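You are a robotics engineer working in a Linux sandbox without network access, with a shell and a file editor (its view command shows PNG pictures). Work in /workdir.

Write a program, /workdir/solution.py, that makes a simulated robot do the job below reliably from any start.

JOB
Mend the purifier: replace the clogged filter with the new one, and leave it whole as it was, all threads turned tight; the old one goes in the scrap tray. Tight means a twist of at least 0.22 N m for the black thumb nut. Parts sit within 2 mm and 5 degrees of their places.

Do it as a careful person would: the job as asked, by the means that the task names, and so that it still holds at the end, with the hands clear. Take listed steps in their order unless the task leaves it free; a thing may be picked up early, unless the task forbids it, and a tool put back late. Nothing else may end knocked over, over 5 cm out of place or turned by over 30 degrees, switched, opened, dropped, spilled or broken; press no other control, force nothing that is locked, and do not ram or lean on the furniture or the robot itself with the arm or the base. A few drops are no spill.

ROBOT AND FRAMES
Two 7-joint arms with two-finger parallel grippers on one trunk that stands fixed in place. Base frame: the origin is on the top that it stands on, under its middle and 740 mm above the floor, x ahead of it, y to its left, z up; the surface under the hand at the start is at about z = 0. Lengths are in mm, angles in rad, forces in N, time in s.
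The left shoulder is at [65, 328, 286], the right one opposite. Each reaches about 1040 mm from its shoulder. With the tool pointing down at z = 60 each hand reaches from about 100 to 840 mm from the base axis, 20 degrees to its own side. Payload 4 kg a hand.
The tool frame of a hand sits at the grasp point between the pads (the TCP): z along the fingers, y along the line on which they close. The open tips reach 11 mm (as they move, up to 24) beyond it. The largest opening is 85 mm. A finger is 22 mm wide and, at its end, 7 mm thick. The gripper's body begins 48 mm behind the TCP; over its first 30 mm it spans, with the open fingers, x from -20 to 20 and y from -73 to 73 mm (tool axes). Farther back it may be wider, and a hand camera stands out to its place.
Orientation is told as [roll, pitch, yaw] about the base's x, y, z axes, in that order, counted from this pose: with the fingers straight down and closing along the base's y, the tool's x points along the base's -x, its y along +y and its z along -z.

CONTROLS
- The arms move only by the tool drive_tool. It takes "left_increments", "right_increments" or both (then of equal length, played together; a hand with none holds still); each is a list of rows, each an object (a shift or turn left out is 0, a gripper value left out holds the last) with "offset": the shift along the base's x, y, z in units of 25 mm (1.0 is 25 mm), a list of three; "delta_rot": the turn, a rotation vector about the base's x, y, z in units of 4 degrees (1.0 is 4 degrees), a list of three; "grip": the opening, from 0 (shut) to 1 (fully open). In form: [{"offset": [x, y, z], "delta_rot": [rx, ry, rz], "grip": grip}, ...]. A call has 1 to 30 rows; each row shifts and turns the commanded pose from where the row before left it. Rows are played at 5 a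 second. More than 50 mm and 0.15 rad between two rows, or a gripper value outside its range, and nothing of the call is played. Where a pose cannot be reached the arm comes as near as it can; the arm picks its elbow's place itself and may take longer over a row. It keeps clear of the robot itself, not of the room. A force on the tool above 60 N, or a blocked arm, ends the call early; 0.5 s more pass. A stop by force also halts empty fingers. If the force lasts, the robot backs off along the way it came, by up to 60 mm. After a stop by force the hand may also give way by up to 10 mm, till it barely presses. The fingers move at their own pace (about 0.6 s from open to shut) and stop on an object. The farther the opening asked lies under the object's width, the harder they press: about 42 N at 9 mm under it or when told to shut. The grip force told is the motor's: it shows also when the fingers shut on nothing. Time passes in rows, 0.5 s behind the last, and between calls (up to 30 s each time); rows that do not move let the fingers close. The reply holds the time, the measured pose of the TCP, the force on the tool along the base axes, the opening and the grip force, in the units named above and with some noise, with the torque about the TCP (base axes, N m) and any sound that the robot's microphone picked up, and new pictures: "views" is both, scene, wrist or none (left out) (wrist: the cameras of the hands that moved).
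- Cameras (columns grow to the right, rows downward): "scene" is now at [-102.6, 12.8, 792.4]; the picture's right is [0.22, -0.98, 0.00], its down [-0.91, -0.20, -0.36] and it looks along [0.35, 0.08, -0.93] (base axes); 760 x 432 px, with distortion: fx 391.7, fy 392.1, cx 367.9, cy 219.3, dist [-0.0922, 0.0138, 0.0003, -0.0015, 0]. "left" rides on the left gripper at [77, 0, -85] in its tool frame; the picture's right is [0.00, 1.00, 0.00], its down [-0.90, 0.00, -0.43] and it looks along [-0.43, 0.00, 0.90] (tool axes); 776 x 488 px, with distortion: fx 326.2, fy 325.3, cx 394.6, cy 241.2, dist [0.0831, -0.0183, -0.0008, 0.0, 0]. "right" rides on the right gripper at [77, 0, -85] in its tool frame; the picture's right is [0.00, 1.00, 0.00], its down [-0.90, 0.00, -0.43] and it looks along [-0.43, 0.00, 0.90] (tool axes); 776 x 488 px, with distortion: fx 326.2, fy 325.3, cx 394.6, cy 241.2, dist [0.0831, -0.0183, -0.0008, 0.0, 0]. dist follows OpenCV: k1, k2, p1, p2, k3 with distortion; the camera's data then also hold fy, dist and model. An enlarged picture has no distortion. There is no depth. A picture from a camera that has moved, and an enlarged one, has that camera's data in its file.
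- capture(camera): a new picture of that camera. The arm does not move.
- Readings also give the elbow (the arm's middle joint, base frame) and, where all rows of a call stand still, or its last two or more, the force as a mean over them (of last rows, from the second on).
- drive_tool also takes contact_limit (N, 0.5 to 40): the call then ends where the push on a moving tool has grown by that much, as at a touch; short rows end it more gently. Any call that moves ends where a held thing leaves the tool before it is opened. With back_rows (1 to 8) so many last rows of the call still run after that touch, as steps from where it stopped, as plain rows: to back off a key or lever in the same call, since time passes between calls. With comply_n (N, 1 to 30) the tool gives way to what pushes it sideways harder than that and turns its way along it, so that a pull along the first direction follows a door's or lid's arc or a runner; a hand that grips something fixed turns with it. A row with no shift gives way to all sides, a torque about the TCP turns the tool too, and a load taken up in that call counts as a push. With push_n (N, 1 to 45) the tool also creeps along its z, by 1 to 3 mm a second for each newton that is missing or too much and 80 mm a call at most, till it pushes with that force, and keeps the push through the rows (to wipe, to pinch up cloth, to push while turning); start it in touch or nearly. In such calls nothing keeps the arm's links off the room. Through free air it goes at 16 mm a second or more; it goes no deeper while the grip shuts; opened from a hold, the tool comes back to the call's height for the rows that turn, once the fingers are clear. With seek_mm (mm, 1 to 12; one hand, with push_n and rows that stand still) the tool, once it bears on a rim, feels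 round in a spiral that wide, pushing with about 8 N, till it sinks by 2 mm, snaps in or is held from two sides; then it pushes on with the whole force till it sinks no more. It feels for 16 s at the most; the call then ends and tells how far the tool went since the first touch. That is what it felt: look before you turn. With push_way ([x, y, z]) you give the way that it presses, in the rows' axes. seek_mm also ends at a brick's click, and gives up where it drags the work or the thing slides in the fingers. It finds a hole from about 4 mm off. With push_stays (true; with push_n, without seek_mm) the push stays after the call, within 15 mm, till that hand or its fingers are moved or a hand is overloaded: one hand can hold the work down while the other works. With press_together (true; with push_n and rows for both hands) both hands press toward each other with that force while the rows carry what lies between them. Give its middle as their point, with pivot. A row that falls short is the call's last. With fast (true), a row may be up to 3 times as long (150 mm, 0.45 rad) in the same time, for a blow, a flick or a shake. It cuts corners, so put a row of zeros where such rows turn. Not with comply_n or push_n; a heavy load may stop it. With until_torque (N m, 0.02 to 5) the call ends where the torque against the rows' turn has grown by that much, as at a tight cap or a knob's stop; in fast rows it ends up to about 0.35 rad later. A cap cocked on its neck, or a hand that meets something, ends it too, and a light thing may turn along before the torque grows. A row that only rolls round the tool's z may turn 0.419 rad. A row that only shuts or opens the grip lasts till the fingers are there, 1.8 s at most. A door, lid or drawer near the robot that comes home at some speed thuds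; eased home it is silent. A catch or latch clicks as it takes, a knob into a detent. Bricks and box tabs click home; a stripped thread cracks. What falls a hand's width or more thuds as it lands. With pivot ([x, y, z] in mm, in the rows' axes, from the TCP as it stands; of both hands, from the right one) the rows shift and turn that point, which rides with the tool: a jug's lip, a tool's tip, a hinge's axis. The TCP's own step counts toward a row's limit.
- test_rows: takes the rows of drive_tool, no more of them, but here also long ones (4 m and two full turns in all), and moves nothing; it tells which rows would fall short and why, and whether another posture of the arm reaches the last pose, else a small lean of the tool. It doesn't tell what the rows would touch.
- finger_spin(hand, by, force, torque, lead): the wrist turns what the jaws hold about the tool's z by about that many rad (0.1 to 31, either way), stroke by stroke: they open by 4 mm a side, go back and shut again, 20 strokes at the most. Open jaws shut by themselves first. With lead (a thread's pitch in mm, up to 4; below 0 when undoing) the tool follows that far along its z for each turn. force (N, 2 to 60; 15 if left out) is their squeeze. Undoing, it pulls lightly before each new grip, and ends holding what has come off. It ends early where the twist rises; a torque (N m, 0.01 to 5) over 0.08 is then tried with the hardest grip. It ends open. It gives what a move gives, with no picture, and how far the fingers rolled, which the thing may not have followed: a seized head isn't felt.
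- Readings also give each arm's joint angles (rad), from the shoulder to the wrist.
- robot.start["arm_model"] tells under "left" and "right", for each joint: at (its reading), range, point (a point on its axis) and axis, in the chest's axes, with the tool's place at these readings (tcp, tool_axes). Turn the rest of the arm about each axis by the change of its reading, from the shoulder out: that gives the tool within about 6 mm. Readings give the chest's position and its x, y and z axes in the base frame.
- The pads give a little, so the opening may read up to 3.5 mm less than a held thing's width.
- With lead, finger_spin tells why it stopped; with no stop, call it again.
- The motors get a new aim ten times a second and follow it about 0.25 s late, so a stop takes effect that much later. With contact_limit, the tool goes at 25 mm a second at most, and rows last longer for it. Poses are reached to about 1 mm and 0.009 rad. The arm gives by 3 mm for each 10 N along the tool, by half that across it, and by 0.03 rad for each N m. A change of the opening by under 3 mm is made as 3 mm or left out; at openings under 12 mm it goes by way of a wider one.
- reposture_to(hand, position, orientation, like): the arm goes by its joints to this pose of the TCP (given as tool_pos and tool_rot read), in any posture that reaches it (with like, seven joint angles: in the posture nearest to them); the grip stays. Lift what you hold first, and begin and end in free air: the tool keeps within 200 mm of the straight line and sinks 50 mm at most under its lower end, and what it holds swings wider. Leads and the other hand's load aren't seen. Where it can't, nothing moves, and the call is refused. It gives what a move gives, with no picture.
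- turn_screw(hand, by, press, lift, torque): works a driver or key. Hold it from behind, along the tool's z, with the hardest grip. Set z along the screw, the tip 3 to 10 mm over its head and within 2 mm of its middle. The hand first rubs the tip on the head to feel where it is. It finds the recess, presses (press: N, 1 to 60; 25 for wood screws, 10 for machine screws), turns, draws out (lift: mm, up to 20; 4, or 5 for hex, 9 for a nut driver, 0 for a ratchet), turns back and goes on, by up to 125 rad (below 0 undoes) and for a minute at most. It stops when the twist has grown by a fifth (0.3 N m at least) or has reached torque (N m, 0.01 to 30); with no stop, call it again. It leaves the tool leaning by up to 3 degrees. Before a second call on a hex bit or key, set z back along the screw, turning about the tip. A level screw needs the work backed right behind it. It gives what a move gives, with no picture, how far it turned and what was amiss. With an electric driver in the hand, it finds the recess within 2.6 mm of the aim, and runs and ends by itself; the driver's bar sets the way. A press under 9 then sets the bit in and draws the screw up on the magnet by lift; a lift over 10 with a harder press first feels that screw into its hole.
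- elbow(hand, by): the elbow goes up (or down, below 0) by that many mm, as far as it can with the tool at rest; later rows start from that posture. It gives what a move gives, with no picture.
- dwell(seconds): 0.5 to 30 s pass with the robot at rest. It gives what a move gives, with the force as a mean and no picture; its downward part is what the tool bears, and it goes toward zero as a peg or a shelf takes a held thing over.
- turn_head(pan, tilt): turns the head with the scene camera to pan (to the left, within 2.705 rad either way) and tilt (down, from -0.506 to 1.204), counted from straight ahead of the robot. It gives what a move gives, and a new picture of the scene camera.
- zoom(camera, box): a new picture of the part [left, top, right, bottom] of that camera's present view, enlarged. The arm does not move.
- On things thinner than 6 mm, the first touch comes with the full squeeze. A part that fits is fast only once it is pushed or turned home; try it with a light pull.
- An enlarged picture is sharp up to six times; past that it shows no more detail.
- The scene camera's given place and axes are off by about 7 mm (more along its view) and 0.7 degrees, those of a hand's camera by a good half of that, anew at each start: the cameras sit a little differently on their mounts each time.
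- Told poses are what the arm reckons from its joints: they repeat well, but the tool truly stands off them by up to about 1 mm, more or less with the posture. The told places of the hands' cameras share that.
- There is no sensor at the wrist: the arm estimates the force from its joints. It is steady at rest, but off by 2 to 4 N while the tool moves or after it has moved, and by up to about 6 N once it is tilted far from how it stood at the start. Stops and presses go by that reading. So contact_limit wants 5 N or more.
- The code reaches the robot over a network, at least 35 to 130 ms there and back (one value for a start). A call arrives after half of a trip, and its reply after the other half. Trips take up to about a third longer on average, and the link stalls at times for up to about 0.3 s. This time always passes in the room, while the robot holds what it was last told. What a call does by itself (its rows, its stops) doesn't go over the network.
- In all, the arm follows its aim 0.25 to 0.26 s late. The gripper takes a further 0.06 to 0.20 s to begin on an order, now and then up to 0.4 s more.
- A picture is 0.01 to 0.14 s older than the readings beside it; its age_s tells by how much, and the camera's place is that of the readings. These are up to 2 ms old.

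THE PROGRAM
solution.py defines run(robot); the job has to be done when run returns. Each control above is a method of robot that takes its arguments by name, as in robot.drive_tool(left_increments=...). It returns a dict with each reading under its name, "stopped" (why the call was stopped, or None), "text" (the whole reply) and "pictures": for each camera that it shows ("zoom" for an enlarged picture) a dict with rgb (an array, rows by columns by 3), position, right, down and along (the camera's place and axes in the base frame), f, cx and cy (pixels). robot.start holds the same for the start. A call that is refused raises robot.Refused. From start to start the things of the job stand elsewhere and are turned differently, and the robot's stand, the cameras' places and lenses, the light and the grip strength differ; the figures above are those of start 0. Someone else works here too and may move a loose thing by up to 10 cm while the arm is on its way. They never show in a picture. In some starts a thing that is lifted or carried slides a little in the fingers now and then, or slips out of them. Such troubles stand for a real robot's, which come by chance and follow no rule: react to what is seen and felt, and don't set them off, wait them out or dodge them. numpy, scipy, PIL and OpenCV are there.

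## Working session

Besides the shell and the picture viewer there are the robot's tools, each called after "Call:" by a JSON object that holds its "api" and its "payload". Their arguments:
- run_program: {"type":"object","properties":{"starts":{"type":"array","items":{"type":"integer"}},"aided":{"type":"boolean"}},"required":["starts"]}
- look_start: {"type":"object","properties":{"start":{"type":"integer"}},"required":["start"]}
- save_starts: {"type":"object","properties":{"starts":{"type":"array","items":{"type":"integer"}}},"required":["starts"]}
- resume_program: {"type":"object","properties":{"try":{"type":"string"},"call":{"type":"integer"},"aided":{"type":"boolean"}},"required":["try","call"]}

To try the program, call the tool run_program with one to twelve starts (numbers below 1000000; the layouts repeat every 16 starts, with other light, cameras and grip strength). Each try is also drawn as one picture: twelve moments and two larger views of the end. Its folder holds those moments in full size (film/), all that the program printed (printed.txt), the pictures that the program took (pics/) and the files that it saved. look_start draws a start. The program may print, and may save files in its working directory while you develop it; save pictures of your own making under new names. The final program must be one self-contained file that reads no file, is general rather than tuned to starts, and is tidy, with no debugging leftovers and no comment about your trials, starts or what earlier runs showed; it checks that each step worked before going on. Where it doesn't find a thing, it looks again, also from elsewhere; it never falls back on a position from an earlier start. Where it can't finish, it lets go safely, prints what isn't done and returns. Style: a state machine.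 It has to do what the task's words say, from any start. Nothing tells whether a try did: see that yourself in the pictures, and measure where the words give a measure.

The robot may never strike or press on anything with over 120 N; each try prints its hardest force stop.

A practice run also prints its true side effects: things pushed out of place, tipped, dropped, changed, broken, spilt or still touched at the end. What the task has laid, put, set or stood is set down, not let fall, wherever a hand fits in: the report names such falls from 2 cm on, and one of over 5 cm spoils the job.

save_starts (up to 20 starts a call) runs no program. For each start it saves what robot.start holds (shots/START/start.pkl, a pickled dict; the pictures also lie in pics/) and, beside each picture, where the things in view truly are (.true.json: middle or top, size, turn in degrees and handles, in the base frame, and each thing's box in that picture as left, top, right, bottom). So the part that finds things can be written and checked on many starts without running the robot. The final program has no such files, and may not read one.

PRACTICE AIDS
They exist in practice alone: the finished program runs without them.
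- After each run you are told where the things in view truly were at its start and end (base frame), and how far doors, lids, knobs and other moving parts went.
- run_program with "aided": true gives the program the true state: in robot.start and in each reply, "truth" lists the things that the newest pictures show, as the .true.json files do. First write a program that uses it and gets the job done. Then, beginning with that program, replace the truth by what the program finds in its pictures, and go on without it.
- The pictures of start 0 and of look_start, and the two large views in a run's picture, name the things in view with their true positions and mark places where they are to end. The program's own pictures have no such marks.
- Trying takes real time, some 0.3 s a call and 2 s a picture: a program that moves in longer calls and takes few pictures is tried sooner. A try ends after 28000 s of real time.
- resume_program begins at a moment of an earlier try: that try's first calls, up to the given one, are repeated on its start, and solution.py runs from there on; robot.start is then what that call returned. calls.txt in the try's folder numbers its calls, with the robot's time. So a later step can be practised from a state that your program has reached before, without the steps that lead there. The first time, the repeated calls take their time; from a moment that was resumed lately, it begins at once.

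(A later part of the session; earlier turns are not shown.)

```bash
cd /workdir; ls; wc -l src/*; cat dev/build.sh; cat src/a_head.py src/b_things.py
```

```text
__pycache__
dev
mont.py
pics
runs
shots
solution.py
src
src_v1
start0
   51 src/a_head.py
  151 src/b_things.py
  279 src/c_vision.py
  138 src/d_room.py
  310 src/e_arm.py
   83 src/f_bench.py
  314 src/g_worker.py
  255 src/h_task.py
 1581 total
#!/bin/bash
# build.sh [debug|final] [extra files]
cd /workdir; m=$1; shift
cat src/[a-y]_*.py > solution.py
[ "$m" = debug ] && cat dev/debug.py "$@" >> solution.py
python -m py_compile solution.py && wc -l solution.py
"""Replace the purifier's clogged filter.

The program is a state machine (class Mender). Lengths are in mm, angles in rad,
forces in N, and places are in the robot's base frame.
"""
import contextlib
import itertools
import math
from collections import Counter
from dataclasses import dataclass, replace
from enum import Enum

import cv2
import numpy as np
from scipy import ndimage
from scipy.optimize import least_squares
from scipy.spatial.transform import Rotation

UP = np.array([0.0, 0.0, 1.0])
FLAT = np.array([1.0, 1.0, 0.0])
LYING = math.pi / 2     # the tilt of a part that lies on its side
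TOOL_DOWN = np.diag([-1.0, 1.0, -1.0])


def wrapped(angle, period=2 * math.pi):
    return (angle + period / 2) % period - period / 2


def length(vectors):
    return np.linalg.norm(vectors, axis=-1)


def turning(yaw, tilt=0.0):
    """The matrix that tilts about y and then turns about the vertical."""
    c, s, ct, st = math.cos(yaw), math.sin(yaw), math.cos(tilt), math.sin(tilt)
    return np.array([[c * ct, -s, c * st], [s * ct, c, s * st], [-st, 0.0, ct]])


def spokes(angles):
    """Level unit vectors at these bearings."""
    return np.stack([np.cos(angles), np.sin(angles), np.zeros(len(angles))], -1)


def circle(count):
    return spokes(np.arange(count) * 2 * math.pi / count)


def level_grid(centre, reach, step):
    """Points of a level square round the centre; rows run along x and columns along y."""
    ticks = np.arange(-math.ceil(reach / step), math.ceil(reach / step) + 1) * step
    return np.stack(np.meshgrid(ticks, ticks, [0.0], indexing="ij"), -1)[:, :, 0] + centre


# ---------------------------------------------------------------- the things of the job

@dataclass
class Place:
    """Where a thing is."""
    position: np.ndarray    # the middle of a part, or of a slab's underside
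    yaw: float = 0.0        # of a slab's sides, or of the way that a tipped part's top points
    tilt: float = 0.0       # of a part's axis from upright
    support: float = 0.0    # share of its edges that the pictures bear out

    @property
    def axes(self):
        return turning(self.yaw, self.tilt)

    @property
    def axis(self):
        return self.axes[:, 2]

    @property
    def upright(self):
        return self.axis[2] > 0.7

    @property
    def lying(self):
        return abs(self.axis[2]) <= 0.7


def box_distance(offsets, yaw, half, corner):
    """Signed distance, seen from above, to a rectangle with round corners."""
    local = np.abs(offsets @ turning(yaw))[..., :2] - (np.asarray(half) - corner)
    return length(np.maximum(local, 0)) + np.minimum(local.max(-1), 0) - corner


@dataclass(frozen=True)
class Slab:
    """A coloured thing whose outline is a rectangle with round corners."""
    name: str
    half: tuple
    corner: float
    rim: float          # height of the outline
    floor: float        # height of the face on which other things rest
    tint: tuple         # weights of red, green and blue that set it off from the table
    covered: float      # radius of the middle that other parts may cover
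    roughness: float    # how far the real outline strays from this shape
    reversible = False

    def distance(self, place, points):
        return box_distance(points - place.position, place.yaw, self.half, self.corner)

    def top(self, place):
        return self.rim + 3

    def outline(self, place, eye):
        """Points of the outline, anticlockwise, its directions there, and which the eye can see."""
        inner = np.array([*self.half, 0.0]) - self.corner * FLAT
        points, normals = [], []
        for side in range(4):
            arc = spokes((side + np.linspace(0, 1, 8)) * math.pi / 2)
            here, there = np.sign(arc[3]) * inner, np.sign(np.cross(UP, arc[3])) * inner
            line = np.linspace(here, there, 22)[1:-1]
            normals += [arc, np.tile(arc[-1], (len(line), 1))]
            points += [here + self.corner * arc, line + self.corner * arc[-1]]
        points = np.vstack(points) @ place.axes.T + place.position + self.rim * UP
        return points, np.cross(UP, np.vstack(normals)) @ place.axes.T, np.ones(len(points), bool)


@dataclass(frozen=True)
class Part:
    """A round part that sits on the purifier's rod."""
    name: str
    radius: float
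    height: float
    rings: tuple        # circular edges: radius, height, and the slopes of the normals of the faces there
    flank: tuple        # its side: radius, lowest and highest height
    seat: float         # height of its underside on the purifier
    bite: float         # height at which the ends of the pads take it
    opening: float      # of the fingers round it
    roughness: float    # how far the real outline strays from this shape
    shade: tuple        # bounds of its brightness against what lies round it
    warmth: tuple = (-0.2, 0.2)     # bounds of how much redder than blue it is
    reversible: bool = False
    tint = None

    @property
    def attitudes(self):
        """Pairs of yaw and tilt in which it can come to rest."""
        ends = 1 if self.reversible else 2
        return ([(0.0, end * math.pi) for end in range(ends)]
                + [(step * math.pi / 12, LYING) for step in range(12 * ends)])

    def rise(self, tilt):
        """How high its middle is over its lowest point."""
        return self.radius * abs(math.sin(tilt)) + self.height / 2 * abs(math.cos(tilt))

    def resting(self, point, floor, yaw=0.0, tilt=0.0):
        return Place(point * FLAT + (floor + self.rise(tilt)) * UP, yaw, tilt)

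    def underside(self, place):
        return place.position[2] - self.rise(place.tilt)

    def top(self, place):
        return place.position[2] + self.rise(place.tilt)

    def distance(self, place, points):
        half = self.rise(place.tilt + math.pi / 2), self.radius
        corner = min(half) * abs(math.cos(place.tilt))
        return box_distance(points - place.position, place.yaw, half, corner)

    def outline(self, place, eye):
        """Points of its edges, their directions there, and which the eye can see."""
        eye = (eye - place.position) @ place.axes + self.height / 2 * UP
        points, directions, seen = [], [], []
        for radius, height, *slopes in self.rings:
            out = circle(16 if radius < 8 else 32 if radius < 22 else 48)
            ring = height * UP + radius * out
            sight = (eye - ring) / length(eye - ring)[:, None]
            facing = [np.sum(sight * (math.cos(s) * out + math.sin(s) * UP), 1) for s in np.radians(slopes)]
            points.append(ring)
            directions.append(np.cross(UP, out))
            seen.append(np.max(facing, 0) > 0.08)
        radius, low, high = self.flank
        aside = math.hypot(*eye[:2])
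        heights = np.arange(low + 2, high, 3.0)[:, None] * UP
        for out in spokes(math.atan2(eye[1], eye[0]) + np.array([-1, 1]) * math.acos(radius / max(aside, radius))):
            points.append(radius * out + heights)
            directions.append(np.tile(UP, (len(heights), 1)))
            seen.append(np.full(len(heights), aside > 0.7 * length(eye)))
        points = (np.vstack(points) - self.height / 2 * UP) @ place.axes.T + place.position
        return points, np.vstack(directions) @ place.axes.T, np.concatenate(seen)


HOUSING = Slab("purifier housing", (62.7, 62.7), 16.3, 30.8, 34.0, (-1.0, 0.0, 1.0), 42.0, 0.6)
TRAY = Slab("scrap tray", (75.0, 60.0), 9.0, 32.8, 4.0, (1.0, -1.0, 0.0), 0.0, 1.2)
NUT = Part("thumb nut", 17.7, 18.0,
           rings=((17.0, 17.3, 90, 0), (17.1, 4.5, -90, 0), (4.1, 18.0, 90), (9.5, 0.0, -90), (4.1, 0.0, -90)),
           flank=(17.5, 4.0, 18.0), seat=90.0, bite=14.5, opening=56.0, roughness=0.9, shade=(0.0, 0.85))
GUARD = Part("filter guard", 35.0, 56.0,
             rings=((34.7, 42.8, 60, 0), (20.7, 54.5, 90, 0), (4.3, 55.8, 90), (34.8, 0.0, -90, 0)),
             flank=(34.8, 0.0, 43.0), seat=34.0, bite=27.0, opening=85.0, roughness=0.6, shade=(0.4, 9.0))
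NEW_FILTER = Part("new filter", 28.0, 40.0,
                  rings=((27.7, 40.0, 90, 0), (10.7, 40.0, 90), (27.7, 0.0, -90, 0), (10.7, 0.0, -90)),
                  flank=(27.5, 0.0, 40.0), seat=34.0, bite=23.0, opening=78.0, roughness=0.4, shade=(0.5, 9.0),
                  reversible=True)
OLD_FILTER = replace(NEW_FILTER, name="clogged filter", shade=(0.0, 9.0), warmth=(0.2, 1.0))
PARTS = (NUT, GUARD, OLD_FILTER, NEW_FILTER)
ASSEMBLY = [NEW_FILTER, GUARD, NUT]     # what is to sit on the rod, from below
ROD_RADIUS, ROD_TOP = 4.0, 102.0
THREAD_TOP = 97.0       # the nut's underside where its thread begins to take
THREAD_PITCH = 1.25
```

```bash
cd /workdir; cat src/g_worker.py src/h_task.py
```

```text
# ---------------------------------------------------------------- handling things

class Worker:
    """Finds, takes and puts the parts, with one arm at a time."""

    LEANS = (0.0, 0.18, -0.18, 0.35, -0.35, 0.5, 0.65, 0.8)
    TIPPING_LEANS = (-0.72, -0.55, -0.33)   # from which a quarter turn keeps the hand off the table

    def __init__(self, robot):
        self.robot = robot
        self.arms = [Arm(robot, side) for side in ("left", "right")]    # the main one first
        self.bench = Bench()
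        self.places = self.bench.places
        self.room = None
        self.scene_offset = np.zeros(3)     # what the scene camera's told place is off by
        self.shifted = set()                # pairs of an arm and a part that it has moved to get at it

    # looking

    def scene(self, pan=0.0, tilt=1.204):
        view = View(self.robot.turn_head(pan=pan, tilt=tilt)["pictures"]["scene"])
        view.origin = view.origin + self.scene_offset
        return view

    def map_room(self):
        """With both arms out of the way, find the things in the scene and map the table round them."""
        for arm in self.arms:
            arm.park()
        first = self.scene()
        others = (self.scene(pan, tilt) for pan, tilt in ((0.5, 1.15), (-0.5, 1.15), (0.0, 0.95)))
        for view in itertools.chain([first], others):
            for thing in (HOUSING, TRAY, NEW_FILTER):
                if thing not in self.places and (thing is HOUSING or HOUSING in self.places):
                    for place in self.bench.sightings(view, thing, Room.CENTRE, 380, [(0.0, 0.0)])[:1]:
                        self.bench.note(thing, place)
            if all(thing in self.places for thing in (HOUSING, TRAY, NEW_FILTER)):
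                break
        if HOUSING not in self.places:
            raise Setback(f"the {HOUSING.name} is not in sight")
        self.room = Room(first, self.places, [arm.shoulder for arm in self.arms])
        self.arms.sort(key=lambda arm: arm.shoulder[1] * self.places[HOUSING].position[1])

    def measure(self):
        """Learn how the hand's camera sits, and just where the purifier is, by views from several sides."""
        arm, views, places = self.arm, [], []
        for roll, height in ((-1.7, 240.0), (-1.7, 170.0), (0.0, 200.0), (1.7, 170.0), (1.7, 240.0)):
            middle = self.places[HOUSING].position
            arm.approach(self.room, Station(middle + height * UP, roll=roll), self.grasps(self.LEANS[:6]))
            views.append(arm.look())
            found = find(views[-1], HOUSING, middle, 130)
            if not found:
                raise Missing(HOUSING)
            place = fit(views[-1], HOUSING, found[0], np.array([8.0, 8.0, 8.0, 0.3, 1e-3]))
            if places:
                place.yaw = places[0].yaw + wrapped(place.yaw - places[0].yaw, math.pi / 2)
            places.append(place)
            if length(found[0].position - middle) > 30:
                self.bench.note(HOUSING, found[0])
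        mount, place, worst = calibrate(views, places)
        if worst > 1.0:
            raise Setback("the views of the purifier disagree")
        offset = place.position - self.places[HOUSING].position
        if all(each.mount is None for each in self.arms) and length(offset) < 30:
            self.scene_offset = offset
            self.room.shift(offset)
            for other in self.places.values():
                other.position = other.position + offset
        arm.mount = mount
        self.bench.note(HOUSING, place)

    def observe(self, thing):
        """Look at a thing from where the hand is; gives how far it is from where it was thought to be."""
        return self.bench.observe(self.arm.look(), thing)

    def search_views(self):
        """Views of more and more of the table, each with the middle and reach of what it covers."""
        arm = self.arm
        start = arm.aim[:3].copy()
        yield arm.look(), start, 200.0
        arm.park()
        yield self.scene(), Room.CENTRE, 440.0
        for point in self.room.lookouts(start):
            try:
                arm.approach(self.room, Station(point + 230 * UP), self.grasps(self.LEANS[:4]))
            except NoWay:
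                continue
            yield arm.look(), point, 200.0

    def confirm(self, thing, point):
        """The thing's place, if views from two sides agree that it is near a point."""
        arm, sightings = self.arm, []
        for roll in (-1.5, 1.5):
            arm.approach(self.room, Station(point * FLAT + Arm.TRAVEL * UP, roll=roll), self.grasps(self.LEANS))
            sightings.append(self.bench.sightings(arm.look(), thing, point, 40.0))
            if not sightings[-1]:
                return None
        apart = 6.0 if arm.mount is not None else 16.0
        pairs = [(one, other) for one, other in itertools.product(*sightings)
                 if length(one.position - other.position) < apart
                 and (abs if thing.reversible else float)(one.axis @ other.axis) > 0.95]
        if not pairs:
            return None
        one, other = max(pairs, key=lambda pair: pair[0].support + pair[1].support)
        return replace(other, position=(one.position + other.position) / 2)

    def look_for(self, thing):
        """Search for a thing till close views bear it out."""
        tried = []
        for view, centre, reach in self.search_views():
            points = [place.position for place in self.bench.sightings(view, thing, centre, reach)
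                      if self.room.at(self.room.clutter_distance, place.position[None]) > 0]
            fresh = (point for point in points if all(length(point - other) > 25 for other in tried))
            for point in itertools.islice(fresh, 3):
                tried.append(point)
                with contextlib.suppress(NoWay):
                    place = self.confirm(thing, point)
                    if place:
                        return self.bench.note(thing, place)
        raise NoWay(f"the {self.arm.side} hand has not found the {thing.name}")

    def change_hands(self):
        self.arm.park()
        self.arm = self.arms[self.arm is self.arms[0]]
        if self.arm.mount is None:
            with contextlib.suppress(NoWay):
                self.measure()

    # taking

    @staticmethod
    def grasps(leans, yaws=(None,)):
        """Grasps in which the hand keeps its lean."""
        return [(yaw, lean, lean) for yaw in yaws for lean in leans]

    def tipping_grasps(self, place):
        """Grasps from which a quarter turn of the hand brings a part nearer to upright."""
        ahead, behind = (place.yaw, place.yaw + math.pi) if place.lying else (None, None)
        return ([(ahead, lean + LYING, lean) for lean in self.TIPPING_LEANS]
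                + [(behind, lean, lean + LYING) for lean in self.TIPPING_LEANS])

    def station_at(self, part, place, leaning=False):
        """Where the pads take a part at a place. The corners of leaning pads reach lower."""
        along = max(part.bite, 18.0 if leaning else 0.0) - part.height / 2
        point = place.position + along * place.axis * (1 if place.upright or place.lying else -1)
        on_rod = self.bench.off_rod(point) < 9
        return Station(point, pad_spot(part), part.opening, (part, HOUSING, *self.bench.stack) if on_rod else (part,))

    def close_in(self, thing, approach):
        """Go above a thing, and again if it turns out to have moved; gives what `approach` gave."""
        for _ in range(4):
            chosen = approach()
            if self.observe(thing) < 12:
                return chosen
        raise Setback(f"the {thing.name} does not stay put")

    def take(self, part, grasps, onward=None):
        """Pick up a part, in a stance from which the hand can go on to the onward station."""
        arm = self.arm
        later = self.close_in(HOUSING if part in self.bench.stack else part, lambda: arm.approach(
            self.room, self.station_at(part, self.places[part]), grasps, onward))
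        for close in (False, True):
            place, (yaw, lean) = self.places[part], arm.aim[3:]
            yaw += wrapped(place.yaw - yaw, math.pi) if place.lying else 0.0
            station = self.station_at(part, place, max(abs(lean), abs(later)) > 0.1 or not place.upright)
            pose = station.pose(yaw, lean)
            arm.settle(raised(pose, pose[2] + part.top(place) + 22 - station.point[2]))
            if not close and self.observe(part) > 8:
                raise Setback(f"the {part.name} has moved")
        if arm.feel_down(pose[2], 10.0):
            raise Setback(f"something is in the way round the {part.name}")
        self.lift(part, place, later)

    def lift(self, part, place, later):
        """Shut the fingers on a part and raise it; `later` is the hand's lean for setting it down."""
        arm = self.arm
        arm.grip(0.0)
        if not arm.spans(part):
            raise Setback(f"the {part.name} is not in the fingers")
        pose = arm.pose
        slant = pose[4] - place.tilt * (-1 if place.lying and math.cos(place.yaw - pose[3]) < 0 else 1)
        middle = (place.position - pose[:3]) @ tool_axes(pose) * [1, 0, 1]
        arm.load = Load(part, middle, slant, round((later - slant) / LYING) * LYING)
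        self.bench.forget(part)
        arm.rise()

    # putting

    def station_for_load(self, point, floor, worked_on=()):
        load = self.arm.load
        middle = load.part.resting(point, floor, tilt=load.tilt).position
        return Station(middle, load.middle, load.part.opening, worked_on)

    def load_height(self):
        load = self.arm.load
        return load.part.underside(load.place(self.arm.pose))

    def lower(self, floor, limit=7.0):
        """Sink till the load rests; gives how far above the floor that is."""
        arm = self.arm
        if not arm.feel_down(arm.aim[2] - (self.load_height() - floor) - 8, limit):
            arm.look()
            if not arm.feel_down(arm.aim[2] - 12, limit):
                raise Setback(f"nothing bears the {arm.load.part.name}")
        return self.load_height() - floor

    def release(self):
        """Let go of the resting load and go up; gives the part."""
        arm, load = self.arm, self.arm.load
        place = load.place(arm.pose)
        floor = self.bench.floor(load.part, place.position)
        self.bench.note(load.part, load.part.resting(place.position, floor, place.yaw, load.tilt))
        arm.load = None
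        arm.grip(min(load.part.opening, 2 * load.part.radius + 16))
        arm.rise()
        return load.part

    def set_aside(self):
        """Put the load down on a free spot of the table."""
        arm = self.arm
        for spot in itertools.islice(self.room.parking_spots(arm.load.part, self.arms[0].shoulder), 12):
            try:
                arm.approach(self.room, self.station_for_load(spot, 0.0), self.grasps([arm.load.lean]))
            except NoWay:
                continue
            arm.look()
            arm.move(self.station_for_load(spot, 30.0).pose(arm.aim[3], arm.load.lean))
            if self.lower(0.0) < 8:
                self.observe(self.release())
                return
            arm.rise()
        arm.load.tilt = round((arm.aim[4] - arm.load.slant) / LYING) * LYING
        raise NoWay(f"no room for the {arm.load.part.name}")

    def shift(self, part):
        """Move a part to a free spot, as it stands or lies."""
        place = self.places[part]
        self.take(part, self.grasps(self.LEANS, (place.yaw, place.yaw + math.pi) if place.lying else (None,)))
        self.set_aside()

    def take_or_shift(self, part, grasps, onward=None):
        """Take a part; where it is awkward to get at, only move it to a handier spot."""
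        try:
            if self.arm.mount is None:
                raise NoWay(f"the {self.arm.side} hand cannot get to the purifier")
            self.take(part, grasps, onward)
        except NoWay:
            if (self.arm, part) in self.shifted:
                raise
            self.shift(part)
            self.shifted.add((self.arm, part))

    def fetch(self, part, home):
        """Get a part into the fingers, upright and in a grasp that serves for putting it on its home."""
        arm = self.arm
        for _ in range(8):
            if arm.load and arm.load.part is part and arm.load.tilt == 0:
                return
            if arm.load:
                self.set_aside()
            elif not self.places[part].upright:
                self.take_or_shift(part, self.tipping_grasps(self.places[part]))
                if arm.load:
                    self.set_aside()
            else:
                floor = THREAD_TOP if part is NUT else home.floor
                onward = self.station_at(part, part.resting(self.places[home].position, floor))
                self.take_or_shift(part, self.grasps(self.LEANS), onward)
        raise Setback(f"the {part.name} does not come upright")

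    def bring(self, part, home, floor, clear):
        """Carry a part to where its underside hangs at the height `clear` over the middle of its home."""
        arm = self.arm
        self.fetch(part, home)
        worked_on = (HOUSING, *self.bench.stack) if home is HOUSING else ()
        self.close_in(home, lambda: arm.approach(
            self.room, self.station_for_load(self.places[home].position, floor, worked_on),
            self.grasps([arm.load.lean])))
        arm.settle(self.station_for_load(self.places[home].position, clear).pose(arm.aim[3], arm.load.lean))

    def put_on_rod(self, part):
        """Put a part down over the rod, and see that it is there."""
        arm = self.arm
        floor = THREAD_TOP if part is NUT else part.seat
        self.bring(part, HOUSING, floor, ROD_TOP + 16)
        if self.lower(floor) > 2.5 and self.lower(floor, 11.0) > 2.5:
            arm.drive([arm.aim] * 2, push_n=10.0, push_way=[0, 0, -1], seek_mm=5.0)
            arm.forget_aim()
            arm.look()
            if self.load_height() - floor > 3.0 and self.lower(floor) > 3.0:
                raise Setback(f"the {part.name} does not go down over the rod")
        self.release()
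        view = arm.look()
        self.bench.observe(view, HOUSING)
        self.bench.observe(view, part)

    def straddle_nut(self):
        """Bring the open fingers round the nut on the rod, with the hand straight and free to roll."""
        def station():
            seat = NUT.resting(self.places[HOUSING].position, NUT.seat + 2.5)
            return replace(self.station_at(NUT, seat), roll=0.0)

        arm = self.arm
        if arm.mount is None:
            raise NoWay(f"the {arm.side} hand cannot get to the purifier")
        self.close_in(HOUSING, lambda: arm.approach(self.room, station()))
        pose = station().pose(arm.aim[3], 0.0)
        arm.settle(raised(pose, pose[2] + 26))
        if arm.feel_down(pose[2], 10.0):
            raise Setback("something is in the way round the nut")
        return pose


# ---------------------------------------------------------------- the job

class State(Enum):
    SURVEY = "find the purifier"
    UNDO_NUT = "undo the thumb nut"
    LIFT_GUARD = "take the guard off"
    SCRAP_OLD_FILTER = "put the clogged filter in the scrap tray"
    FIT_NEW_FILTER = "put the new filter on"
    FIT_GUARD = "put the guard back"
    FIT_NUT = "put the thumb nut back"
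    RUN_NUT_DOWN = "run the thumb nut down its thread"
    TIGHTEN = "turn the thumb nut tight"
    WITHDRAW = "take the hand clear"
    DONE = "done"
    RECOVER = "recover from a setback"
    SEARCH = "find what is missing"
    CLEAR_AWAY = "move a stray part out of the way"
    GIVE_UP = "let go safely"


class Jammed(Setback):
    """The nut has to come off and go on again."""


class Mender(Worker):
    """The state machine. Each state is a method of its name, which gives the next state."""

    PATIENCE = 7        # setbacks at any one step
    TWIST = 0.36        # N m, with a margin over the 0.22 that the job asks

    def __init__(self, robot):
        super().__init__(robot)
        self.setback = None
        self.doubted = None     # a slab that is not at its noted place
        self.setbacks = Counter()
        self.scrapped = self.nut_down = self.nut_tight = False

    def run(self):
        state = State.SURVEY
        while state is not State.DONE:
            try:
                state = getattr(self, state.name.lower())()
            except (Setback, self.robot.Refused) as setback:
                print(f"Setback while trying to {state.value}: {setback}")
                self.setback = setback
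                self.setbacks[state] += 1
                state = State.RECOVER if self.setbacks[state] < self.PATIENCE else State.GIVE_UP

    def due(self):
        """The state that the facts call for."""
        if all(arm.mount is None for arm in self.arms):
            return State.SURVEY
        if self.missing():
            return State.SEARCH
        if self.strays():
            return State.CLEAR_AWAY
        return self.step_due()

    def step_due(self):
        stack = self.bench.stack
        if stack != ASSEMBLY[:len(stack)]:
            return {NUT: State.UNDO_NUT, GUARD: State.LIFT_GUARD}.get(stack[-1], State.SCRAP_OLD_FILTER)
        if not self.scrapped:
            return State.SCRAP_OLD_FILTER
        if stack == [NEW_FILTER] and not self.filter_centred():
            return State.FIT_NEW_FILTER
        if stack != ASSEMBLY:
            return (State.FIT_NEW_FILTER, State.FIT_GUARD, State.FIT_NUT)[len(stack)]
        return State.WITHDRAW if self.nut_tight else State.TIGHTEN if self.nut_down else State.RUN_NUT_DOWN

    def missing(self):
        held = self.arm.load and self.arm.load.part
        return [thing for thing in (HOUSING, *PARTS, TRAY)
                if thing is self.doubted or (thing not in self.places and thing is not held)]

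    def strays(self):
        """Parts that have ended up on the housing or in the tray, where they do not belong."""
        return [part for part in PARTS if part in self.places and part not in self.bench.stack
                and (self.bench.lies_in(part, HOUSING) or (part is not OLD_FILTER and self.bench.lies_in(part, TRAY)))]

    def filter_centred(self):
        return self.bench.off_rod(self.places[NEW_FILTER].position) < 1.4

    # the steps of the job

    def survey(self):
        if self.room is None:
            self.map_room()
        self.measure()
        return self.due()

    def undo_nut(self):
        self.nut_down = self.nut_tight = False
        pose = self.straddle_nut()
        self.twist_nut(0.7)
        for _ in range(8):
            if "come off" in self.spin_nut(pose, -12.5, 25.0):
                break
        else:
            raise Setback("the nut does not come off")
        self.lift(NUT, NUT.resting(self.arm.pose[:3], THREAD_TOP + 1), 0.0)
        self.set_aside()
        return self.due()

    def lift_guard(self):
        if self.arm.load:
            self.set_aside()
        self.shift(GUARD)
        return self.due()

    def scrap_old_filter(self):
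        try:
            self.bring(OLD_FILTER, TRAY, TRAY.floor, TRAY.rim + 20)
            if self.lower(TRAY.floor) > 8:
                raise Setback("something is in the way in the tray")
            self.observe(self.release())
        except NoWay:
            if OLD_FILTER not in self.places or not self.bench.lies_in(OLD_FILTER, TRAY):
                raise
        self.scrapped = self.bench.lies_in(OLD_FILTER, TRAY)
        if not self.scrapped:
            raise Setback("the clogged filter is not in the tray")
        return self.due()

    def fit_new_filter(self):
        self.put_on_rod(NEW_FILTER)
        if not self.filter_centred():
            raise Setback("the new filter sits off the middle")
        return self.due()

    def fit_guard(self):
        self.put_on_rod(GUARD)
        return self.due()

    def fit_nut(self):
        self.put_on_rod(NUT)
        return self.due()

    def run_nut_down(self):
        pose = self.straddle_nut()
        for _ in range(6):
            if self.spin_nut(pose, 12.5, 12.0):
                break
        self.check_nut()
        self.nut_down = True
        return self.due()

    def tighten(self):
        self.straddle_nut()
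        for _ in range(2):
            self.twist_nut(-0.7)
        self.check_nut()
        self.nut_tight = True
        return self.due()

    def withdraw(self):
        self.arm.rise(260.0)
        print("The purifier is mended.")
        return State.DONE

    # the nut on its thread

    def spin_nut(self, pose, angle, squeeze):
        """Spin the nut from the hand's height and place at `pose`; gives why it stopped, if it did."""
        arm = self.arm
        arm.settle(np.append(pose[:3], [arm.aim[3], 0.0]))
        stopped = arm.call("finger_spin", hand=arm.side, by=angle, force=squeeze,
                           lead=math.copysign(THREAD_PITCH, angle))
        arm.forget_aim()
        return stopped or ""

    def twist_nut(self, angle):
        """Turn the nut with the hardest grip, pressing down so that the purifier does not turn along."""
        arm = self.arm
        start = arm.aim.copy()
        arm.grip(0.0)
        if not arm.spans(NUT):
            raise Missing(NUT)
        arm.drive([start] * 3, push_n=15.0)
        stopped = arm.drive([start + [0, 0, 0, share * angle, 0] for share in np.linspace(0, 1, 11)[1:]],
                            push_n=15.0, until_torque=self.TWIST)
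        arm.forget_aim()
        arm.drive([raised(arm.aim, arm.aim[2] + 3)], NUT.opening)
        arm.forget_aim()
        arm.settle(start)
        return stopped

    def check_nut(self):
        """Go up and see that the nut is down on the guard."""
        self.arm.rise()
        view = self.arm.look()
        self.bench.observe(view, HOUSING)
        height = self.bench.nut_height(view)
        if height is None:
            raise Missing(NUT)
        if height > NUT.seat + 3.5:
            raise Jammed("the nut has not run down")

    # mishaps

    def recover(self):
        arm, setback = self.arm, self.setback
        if isinstance(setback, Missing):
            if setback.thing in PARTS:
                self.bench.forget(setback.thing)
            else:
                self.doubted = setback.thing
        self.setback = None
        self.get_clear()
        if isinstance(setback, NoWay):
            if arm.load:
                self.set_aside()
            self.change_hands()
        return State.UNDO_NUT if isinstance(setback, Jammed) else self.due()

    def get_clear(self):
        arm = self.arm
        arm.forget_aim()
        if not arm.load and arm.aim[2] < Arm.TRAVEL - 15:
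            arm.grip(arm.gap + 12)
        arm.rise()

    def search(self):
        if self.arm.load:
            self.set_aside()
        self.look_for(self.missing()[0])
        self.doubted = None
        return self.due()

    def clear_away(self):
        if self.arm.load:
            self.set_aside()
        self.shift(self.strays()[0])
        return self.due()

    def give_up(self):
        steps = list(State)
        undone = steps[steps.index(self.step_due()):steps.index(State.WITHDRAW)]
        print("Not done:", "; ".join(step.value for step in undone) or "nothing")
        for way_out in (self.get_clear, self.set_aside, self.drop_gently):
            with contextlib.suppress(Setback, self.robot.Refused):
                if self.arm.load or way_out == self.get_clear:
                    way_out()
        return State.DONE

    def drop_gently(self):
        """Set the load down on whatever is under it."""
        self.lower(0.0)
        self.release()


def run(robot):
    Mender(robot).run()
```

```bash
cd /workdir; cat src/e_arm.py src/f_bench.py
```

```text
# ---------------------------------------------------------------- moving

class Setback(Exception):
    """A step did not work; the state machine recovers and takes it up again."""


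class NoWay(Setback):
    """This arm cannot get there."""


@dataclass
class Station:
    """A point on which a spot of the hand, or of its load, is to come down."""
    point: np.ndarray
    spot: tuple = (0.0, 0.0, 0.0)   # in the tool's axes
    gap: float = 85.0               # of the fingers there
    worked_on: tuple = ()           # things that the hand is meant to come close to
    roll: float = None              # the last joint's angle there, if it matters

    def pose(self, yaw, lean):
        """The hand's pose there, or one for each of several yaws."""
        poses = np.stack(np.broadcast_arrays(*self.point, yaw, lean), -1)
        poses[..., :3] -= tool_axes(poses) @ self.spot
        return poses


@dataclass
class Load:
    """A part in the fingers."""
    part: Part
    middle: np.ndarray      # in the tool's axes
    slant: float            # the lean of the hand at which it is upright
    tilt: float             # at which it is to be set down

    @property
    def lean(self):
        """Of the hand, for setting it down."""
        return self.slant + self.tilt

    def place(self, pose):
        """Where it is when the hand is at this pose."""
        return Place(pose[:3] + tool_axes(pose) @ self.middle, pose[3], pose[4] - self.slant)


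def pad_spot(part):
    """The point midway between the ends of the pads, in the tool's axes, when they hold that part."""
    return 0.0, 0.0, finger_reach(2 * part.radius) - 11.0


def raised(pose, height):
    """The same pose at another height."""
    return np.concatenate([pose[:2], [height], pose[3:]])


def rows_through(poses):
    """One row of drive_tool for each step from pose to pose."""
    axes = Rotation.from_matrix(tool_axes(poses))
    turns = np.degrees((axes[1:] * axes[:-1].inv()).as_rotvec()) / 4
    shifts = np.diff(np.asarray(poses)[:, :3], axis=0) / 25
    return [{"offset": shift.tolist(), "delta_rot": turn.tolist()} for shift, turn in zip(shifts, turns)]


class Arm:
    """One arm with its hand and camera. Poses are [x, y, z, yaw, lean]."""

    TRAVEL = 165.0          # the grasp point's height between places, at which a part clears the rod
    WRIST = 310.0           # from the grasp point back to the wrist
    FULL_OPENING = 85.0

    def __init__(self, robot, side):
        self.robot, self.side = robot, side
        self.sign = 1 if side == "right" else -1
        model = robot.start["arm_model"][side]
        self.shoulder = np.array([*model["point"][0][:2], 0.0]) + robot.start["chest position"]
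        self.mount = None       # the error of its camera's told place, once that is measured
        self.load = None
        self.reading = robot.start
        self.aim = self.pose
        self.forget_aim()

    # what the arm tells

    def read(self, name):
        return np.array(self.reading[f"{self.side}_{name}"], float)

    @property
    def gap(self):
        return float(self.read("finger_gap"))

    @property
    def pose(self):
        _, pitch, yaw = self.read("tool_rot")
        return np.append(self.read("tool_pos"), [yaw, pitch])

    def forget_aim(self):
        """Take the measured pose for the commanded one, after a move that ended on its own."""
        self.aim, self.aim_roll = self.aim + self.offset(), self.read("tool_rot")[0]

    def spans(self, part):
        return abs(self.gap - 2 * part.radius + 0.7) < 3.5

    def call(self, control, **arguments):
        """Use a control that moves the arm; gives why it was stopped, if it was."""
        self.reading = getattr(self.robot, control)(**arguments)
        stopped = self.reading["stopped"]
        if self.load and (not self.spans(self.load.part) or "left the tool" in (stopped or "")):
            part, self.load = self.load.part, None
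            self.forget_aim()
            raise Setback(f"the {part.name} has slipped out of the fingers")
        return stopped

    def look(self):
        """A view from the hand's camera, with the fingers and their load left out of account."""
        view = View(self.robot.capture(camera=self.side)["pictures"][self.side], self.mount)
        axes, half, tip = tool_axes(self.pose), self.gap / 2, finger_reach(self.gap)
        for side in (-1, 1):
            corners = [[x, side * y, z] for x in (-14, 14)
                       for y, z in ((half - 2, tip), (half + 10, tip), (half - 2, -40), (half + 45, -40))]
            view.hide(self.pose[:3] + np.array(corners) @ axes.T)
        if self.load:
            self.check_load(view)
            view.hide_part(self.load.part, self.load.place(self.pose))
        return view

    def check_load(self, view):
        """See whether the load has slid or turned in the fingers, and if so take that into account."""
        load, held = self.load, self.load.place(self.pose)
        starts = [replace(held, position=held.position - slide * UP) for slide in (0, 4, 8, 12)]
        seen = max((fit(view, load.part, start, np.array([2.0, 2.0, 3.0, 1e-3, 0.08])) for start in starts),
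                   key=lambda place: place.support)
        strayed = length(seen.position - held.position) > 2.5 or abs(seen.tilt - held.tilt) > 0.08
        if self.mount is not None and seen.support > LEAST_SUPPORT and strayed:
            load.middle = (seen.position - self.pose[:3]) @ tool_axes(self.pose) * [1, 0, 1]
            load.slant = self.pose[4] - seen.tilt

    # plain moves

    def drive(self, poses, opening=None, **options):
        """Play one row for each pose; gives why the move ended early, if it did."""
        rows = rows_through([self.aim, *poses])
        level = -math.degrees(self.aim_roll) / 4 * turning(self.aim[3], self.aim[4])[:, 0]
        rows[0]["delta_rot"] = (rows[0]["delta_rot"] + level).tolist()
        if opening is not None:
            rows[0]["grip"] = min(opening / self.FULL_OPENING, 1.0)
        for first in range(0, len(rows), 30):
            stopped = self.call("drive_tool", **{f"{self.side}_increments": rows[first:first + 30]}, **options)
            if stopped:
                self.forget_aim()
                return stopped
        self.aim, self.aim_roll = np.array(poses[-1], float), 0.0
        return None

    def steps_to(self, waypoints, stride):
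        """Poses along the waypoints, at most a stride apart, easing out at the end."""
        chain = np.array([self.aim, *waypoints])
        legs = np.diff(chain, axis=0)
        lengths = np.maximum(length(legs[:, :3]) / stride, length(legs[:, 3:]) / 0.125) + 1e-6
        marks = np.append(0.0, np.cumsum(lengths))
        whole = math.ceil(marks[-1])
        stops = np.linspace(0, marks[-1], whole + 1)[1:]
        if whole > 1:
            stops = np.insert(stops, -1, marks[-1] * (1 - 0.3 / whole))
        return np.stack([np.interp(stops, marks, column) for column in chain.T], 1)

    def move(self, *waypoints, opening=None, stride=28.0):
        """Go through free air, and make sure that the hand arrived."""
        stopped = self.drive(self.steps_to(waypoints, stride), opening)
        if stopped or length(self.offset()[:3]) > 6 or length(self.offset()[3:]) > 0.08:
            self.forget_aim()
            raise Setback(f"the {self.side} hand did not arrive ({stopped or 'it fell short'})")

    def offset(self):
        """How far the hand stands off its aim."""
        offset = self.pose - self.aim
        offset[3] = wrapped(offset[3])
        return offset

    def settle(self, pose):
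        """Go to a nearby pose and trim the hand's place to within a fraction of a millimetre."""
        self.move(pose, stride=20.0)
        for _ in range(3):
            if length(self.offset()[:2]) < 0.5 and abs(self.offset()[2]) < 0.8:
                break
            self.aim[:3] += 0.6 * self.offset()[:3]
            self.move(pose)

    def rise(self, height=TRAVEL):
        if self.aim[2] < height - 1:
            self.move(raised(self.aim, height), stride=25.0)

    def feel_down(self, height, limit):
        """Sink to a height, slowly at the end; gives whether something was touched on the way."""
        start = self.aim[2]
        slow = max(min(start - height, 18.0), 0.1)
        heights = np.concatenate([np.arange(start, height + slow, -5.0)[1:],
                                  np.linspace(height + slow, height, math.ceil(slow / 2.5) + 1)])
        return bool(self.drive([raised(self.aim, z) for z in heights], contact_limit=limit))

    def grip(self, opening):
        self.drive([self.aim], opening)

    def park(self):
        """Go up and fold the arm away over its own side."""
        self.drive(self.steps_to([raised(self.aim, max(self.aim[2], 400.0))], 35.0))
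        self.call("reposture_to", hand=self.side, position=(self.shoulder + [340, 0, 330]).tolist(),
                  orientation=[0.0, 0.5, math.pi], like=[0.0, -0.15, 0.0, 1.1, 0.0, 1.7, 0.0])
        self.forget_aim()
        self.grip(20.0)

    # planning

    def wrist_offset(self, poses):
        return poses[..., :3] - self.WRIST * tool_axes(poses)[..., 2] - self.shoulder

    def wrist_roll(self, poses):
        """The last joint's angle, about, at poses that are reached from the present one."""
        here, there = self.wrist_offset(self.aim), self.wrist_offset(poses)
        swing = np.arctan2(there[..., 1], there[..., 0]) - math.atan2(here[1], here[0])
        return self.read("joint angles")[6] + self.sign * (poses[..., 3] - self.aim[3] - swing)

    def clearance(self, room, poses, gap, worked_on=()):
        """The hand's clearance in the room and from the other arm, which stands upright on its shoulder."""
        hand = hand_balls(gap)
        balls = poses[..., None, :3] + np.einsum("...ij,bj->...bi", tool_axes(poses), hand[:, :3])
        other = length((balls - self.shoulder * [1, -1, 1]) * FLAT) - hand[:, 3] - 52
        return np.minimum(room.clearance(poses, gap, worked_on), other.min(-1))

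    def stances(self, room, station, yaw, lean):
        """Poses at a station as (cost, pose), leaving out those that cannot work. Without a yaw, any will do."""
        if yaw is None:
            yaws = self.aim[3] + np.arange(-28, 29) * math.radians(15)
        else:
            yaws = self.aim[3] + wrapped(yaw - self.aim[3]) + np.array([-2, 0, 2]) * math.pi
        poses = station.pose(yaws, lean)
        rise = np.maximum(self.TRAVEL - poses[0, 2], 0)
        shaft = np.array([poses + [0, 0, share * rise, 0, 0] for share in (0.0, 0.2, 0.5, 1.0)])
        free = self.clearance(room, shaft, station.gap, station.worked_on).min(0)
        stretch = length(self.wrist_offset(shaft))
        roll = self.wrist_roll(poses)
        cost = (np.maximum(30 - free, 0) / 8 + np.maximum(8 - free, 0) + np.maximum(285 - stretch.min(0), 0) / 12
                + 2 * np.maximum(np.abs(roll) - 2, 0) + 4 * abs(lean) + 3 * lean ** 2)
        if station.roll is not None:
            cost += 3 * np.abs(roll - station.roll)
        usable = (free > 0) & (stretch.min(0) > 246) & (stretch.max(0) < 710) & (np.abs(roll) < 3.0)
        return list(zip(cost[usable], poses[usable]))

    def routes(self, room, start, goal, gap):
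        """Lists of waypoints that lead to a pose through clear air: a few that differ, the best first."""
        share = np.linspace(0, 1, 6)[1:, None]
        points = level_grid(np.array([250.0, 0.0, 0.0]), 270, 90.0).reshape(-1, 3)
        vias = [(start + goal) / 2]
        for point, lift, turn in itertools.product(points, (0.0, 120.0), (0.0, 0.5, 1.0)):
            vias.append([*point[:2], vias[0][2] + lift, *(start + turn * (goal - start))[3:]])
        vias = np.array(vias)
        paths = np.concatenate([start + share * (vias - start)[:, None],
                                vias[:, None] + share * (goal - vias)[:, None]], 1)
        free = self.clearance(room, paths[:, :-1], gap)
        stretch = length(self.wrist_offset(paths))
        cost = (length((vias - start)[:, :3]) + length((goal - vias)[:, :3])) / 100
        cost += (np.maximum(45 - free, 0) ** 2).sum(1) / 400 + np.maximum(290 - stretch, 0).sum(1) / 30
        cost[(free.min(1) < 0) | (stretch.min(1) < 246) | (stretch.max(1) > 710)] = np.inf
        for _ in range(3):
            best = cost.argmin()
            if cost[best] < np.inf:
                yield list(paths[best])
            cost[length((vias - vias[best])[:, :3]) < 100] = np.inf

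    def can_follow(self, waypoints):
        rows = rows_through([self.aim, *waypoints])
        return "fall short" not in self.robot.test_rows(**{f"{self.side}_increments": rows})["text"]

    def way_to(self, room, station, pose, before=()):
        """Waypoints to above a pose at a station, tested down to that pose itself; or None."""
        above = raised(pose, max(pose[2], self.TRAVEL))
        for route in self.routes(room, before[-1] if before else self.aim, above, station.gap):
            if self.can_follow([*before, *route, pose]):
                return route
        return None

    def approach(self, room, station, grasps=((None, 0.0, 0.0),), onward=None):
        """Go above a station, in a stance that also lets the hand go on to the onward one.

        Each grasp gives a yaw (or None), a lean, and the lean for later; gives that of the one chosen.
        """
        choices = []
        for yaw, lean, later in grasps:
            seconds = self.stances(room, onward, None, later) if onward else [(6 * later ** 2, None)]
            for (cost, first), (more, second) in itertools.product(self.stances(room, station, yaw, lean), seconds):
                turn = abs(first[3] - self.aim[3]) + (abs(second[3] - first[3]) if onward else 0)
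                choices.append((cost + more + 0.25 * turn, first, second, later))
        failed, ways = [], {}
        for _, first, second, later in sorted(choices, key=lambda choice: choice[0]):
            if any(pose is not None and length((pose - bad)[3:] * [1, 3]) < 0.3 and length((pose - bad)[:3]) < 20
                   for bad in failed for pose in (first, second)):
                continue
            if len(failed) > 30:
                break
            if tuple(first) not in ways:
                ways[tuple(first)] = self.way_to(room, station, first)
            way = ways[tuple(first)]
            if way is None:
                failed.append(first)
            elif onward and not self.way_to(room, onward, second, [*way, first, way[-1]]):
                failed.append(second)
            else:
                self.move(*way, opening=None if self.load else station.gap)
                return later
        raise NoWay(f"no way for the {self.side} hand to {np.round(station.point).tolist()}")


# ---------------------------------------------------------------- keeping track of things

class Missing(Setback):
    """A thing is not where it was thought to be."""

    def __init__(self, thing):
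        super().__init__(f"the {thing.name} is not in sight")
        self.thing = thing


class Bench:
    """What is known of where the job's things are."""

    def __init__(self):
        self.places = {}                        # a part that is lost or in the fingers has none
        self.stack = [OLD_FILTER, GUARD, NUT]   # what sits on the rod, from below

    def off_rod(self, points):
        return length((points - self.places[HOUSING].position) * FLAT)

    def note(self, thing, place):
        """Enter a thing's place; what sits on the rod goes along with the housing."""
        if thing is HOUSING:
            for part in self.stack:
                if part in self.places:
                    self.places[part].position += place.position - self.places[HOUSING].position
                else:
                    self.places[part] = part.resting(place.position, part.seat)
        elif thing in PARTS:
            self.forget(thing)
            if place.upright and self.off_rod(place.position) < 9:
                self.stack.append(thing)
        self.places[thing] = place

    def forget(self, part):
        self.places.pop(part, None)
        if part in self.stack:
            self.stack.remove(part)

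    def floor(self, part, points):
        """The height at which the part would rest over each point."""
        heights = np.zeros(points.shape[:-1])
        for slab in (TRAY, HOUSING):
            if slab in self.places:
                heights = np.where(slab.distance(self.places[slab], points) < 0, slab.floor, heights)
        return np.where(part is NUT and self.off_rod(points) < 9, (NUT.seat + THREAD_TOP) / 2, heights)

    def lies_in(self, part, slab):
        return slab.distance(self.places[slab], self.places[part].position) < 0

    def sightings(self, view, thing, centre, reach, attitudes=None):
        """The places near the centre at which a view shows a thing, leaving out those of other parts."""
        if thing.tint:
            return find(view, thing, centre, reach)
        places = find(view, thing, centre, reach, attitudes or thing.attitudes,
                      lambda points: self.floor(thing, points))
        rivals = [part for part in PARTS if part is not thing and part in self.places
                  and not (part in self.stack and (thing is NUT or thing.radius > part.radius))]
        return [place for place in places
                if all(part.distance(self.places[part], place.position) > 0 for part in rivals)]

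    def observe(self, view, thing):
        """Find a thing in a view near where it was thought to be; gives how far off it is."""
        before = self.places[thing]
        for reach in (16.0, 130.0):
            places = self.sightings(view, thing, before.position, reach, [(before.yaw, before.tilt)])
            if places and (reach > 16 or length(places[0].position - before.position) < reach):
                break
        if not places:
            raise Missing(thing)
        way = length((places[0].position - before.position) * FLAT)
        if way > 4 or places[0].support > 0.75 or thing is not HOUSING:
            self.note(thing, places[0])
        return way

    def nut_height(self, view):
        """How high the nut's underside is on the rod; None if the view does not show it there."""
        starts = [NUT.resting(self.places[HOUSING].position, height) for height in (90, 94, 98, 102)]
        seen = max((fit(view, NUT, start, np.array([0.3, 0.3, 4.0, 1e-3, 1e-3])) for start in starts),
                   key=lambda place: place.support)
        return NUT.underside(seen) if seen.support > LEAST_SUPPORT else None
```

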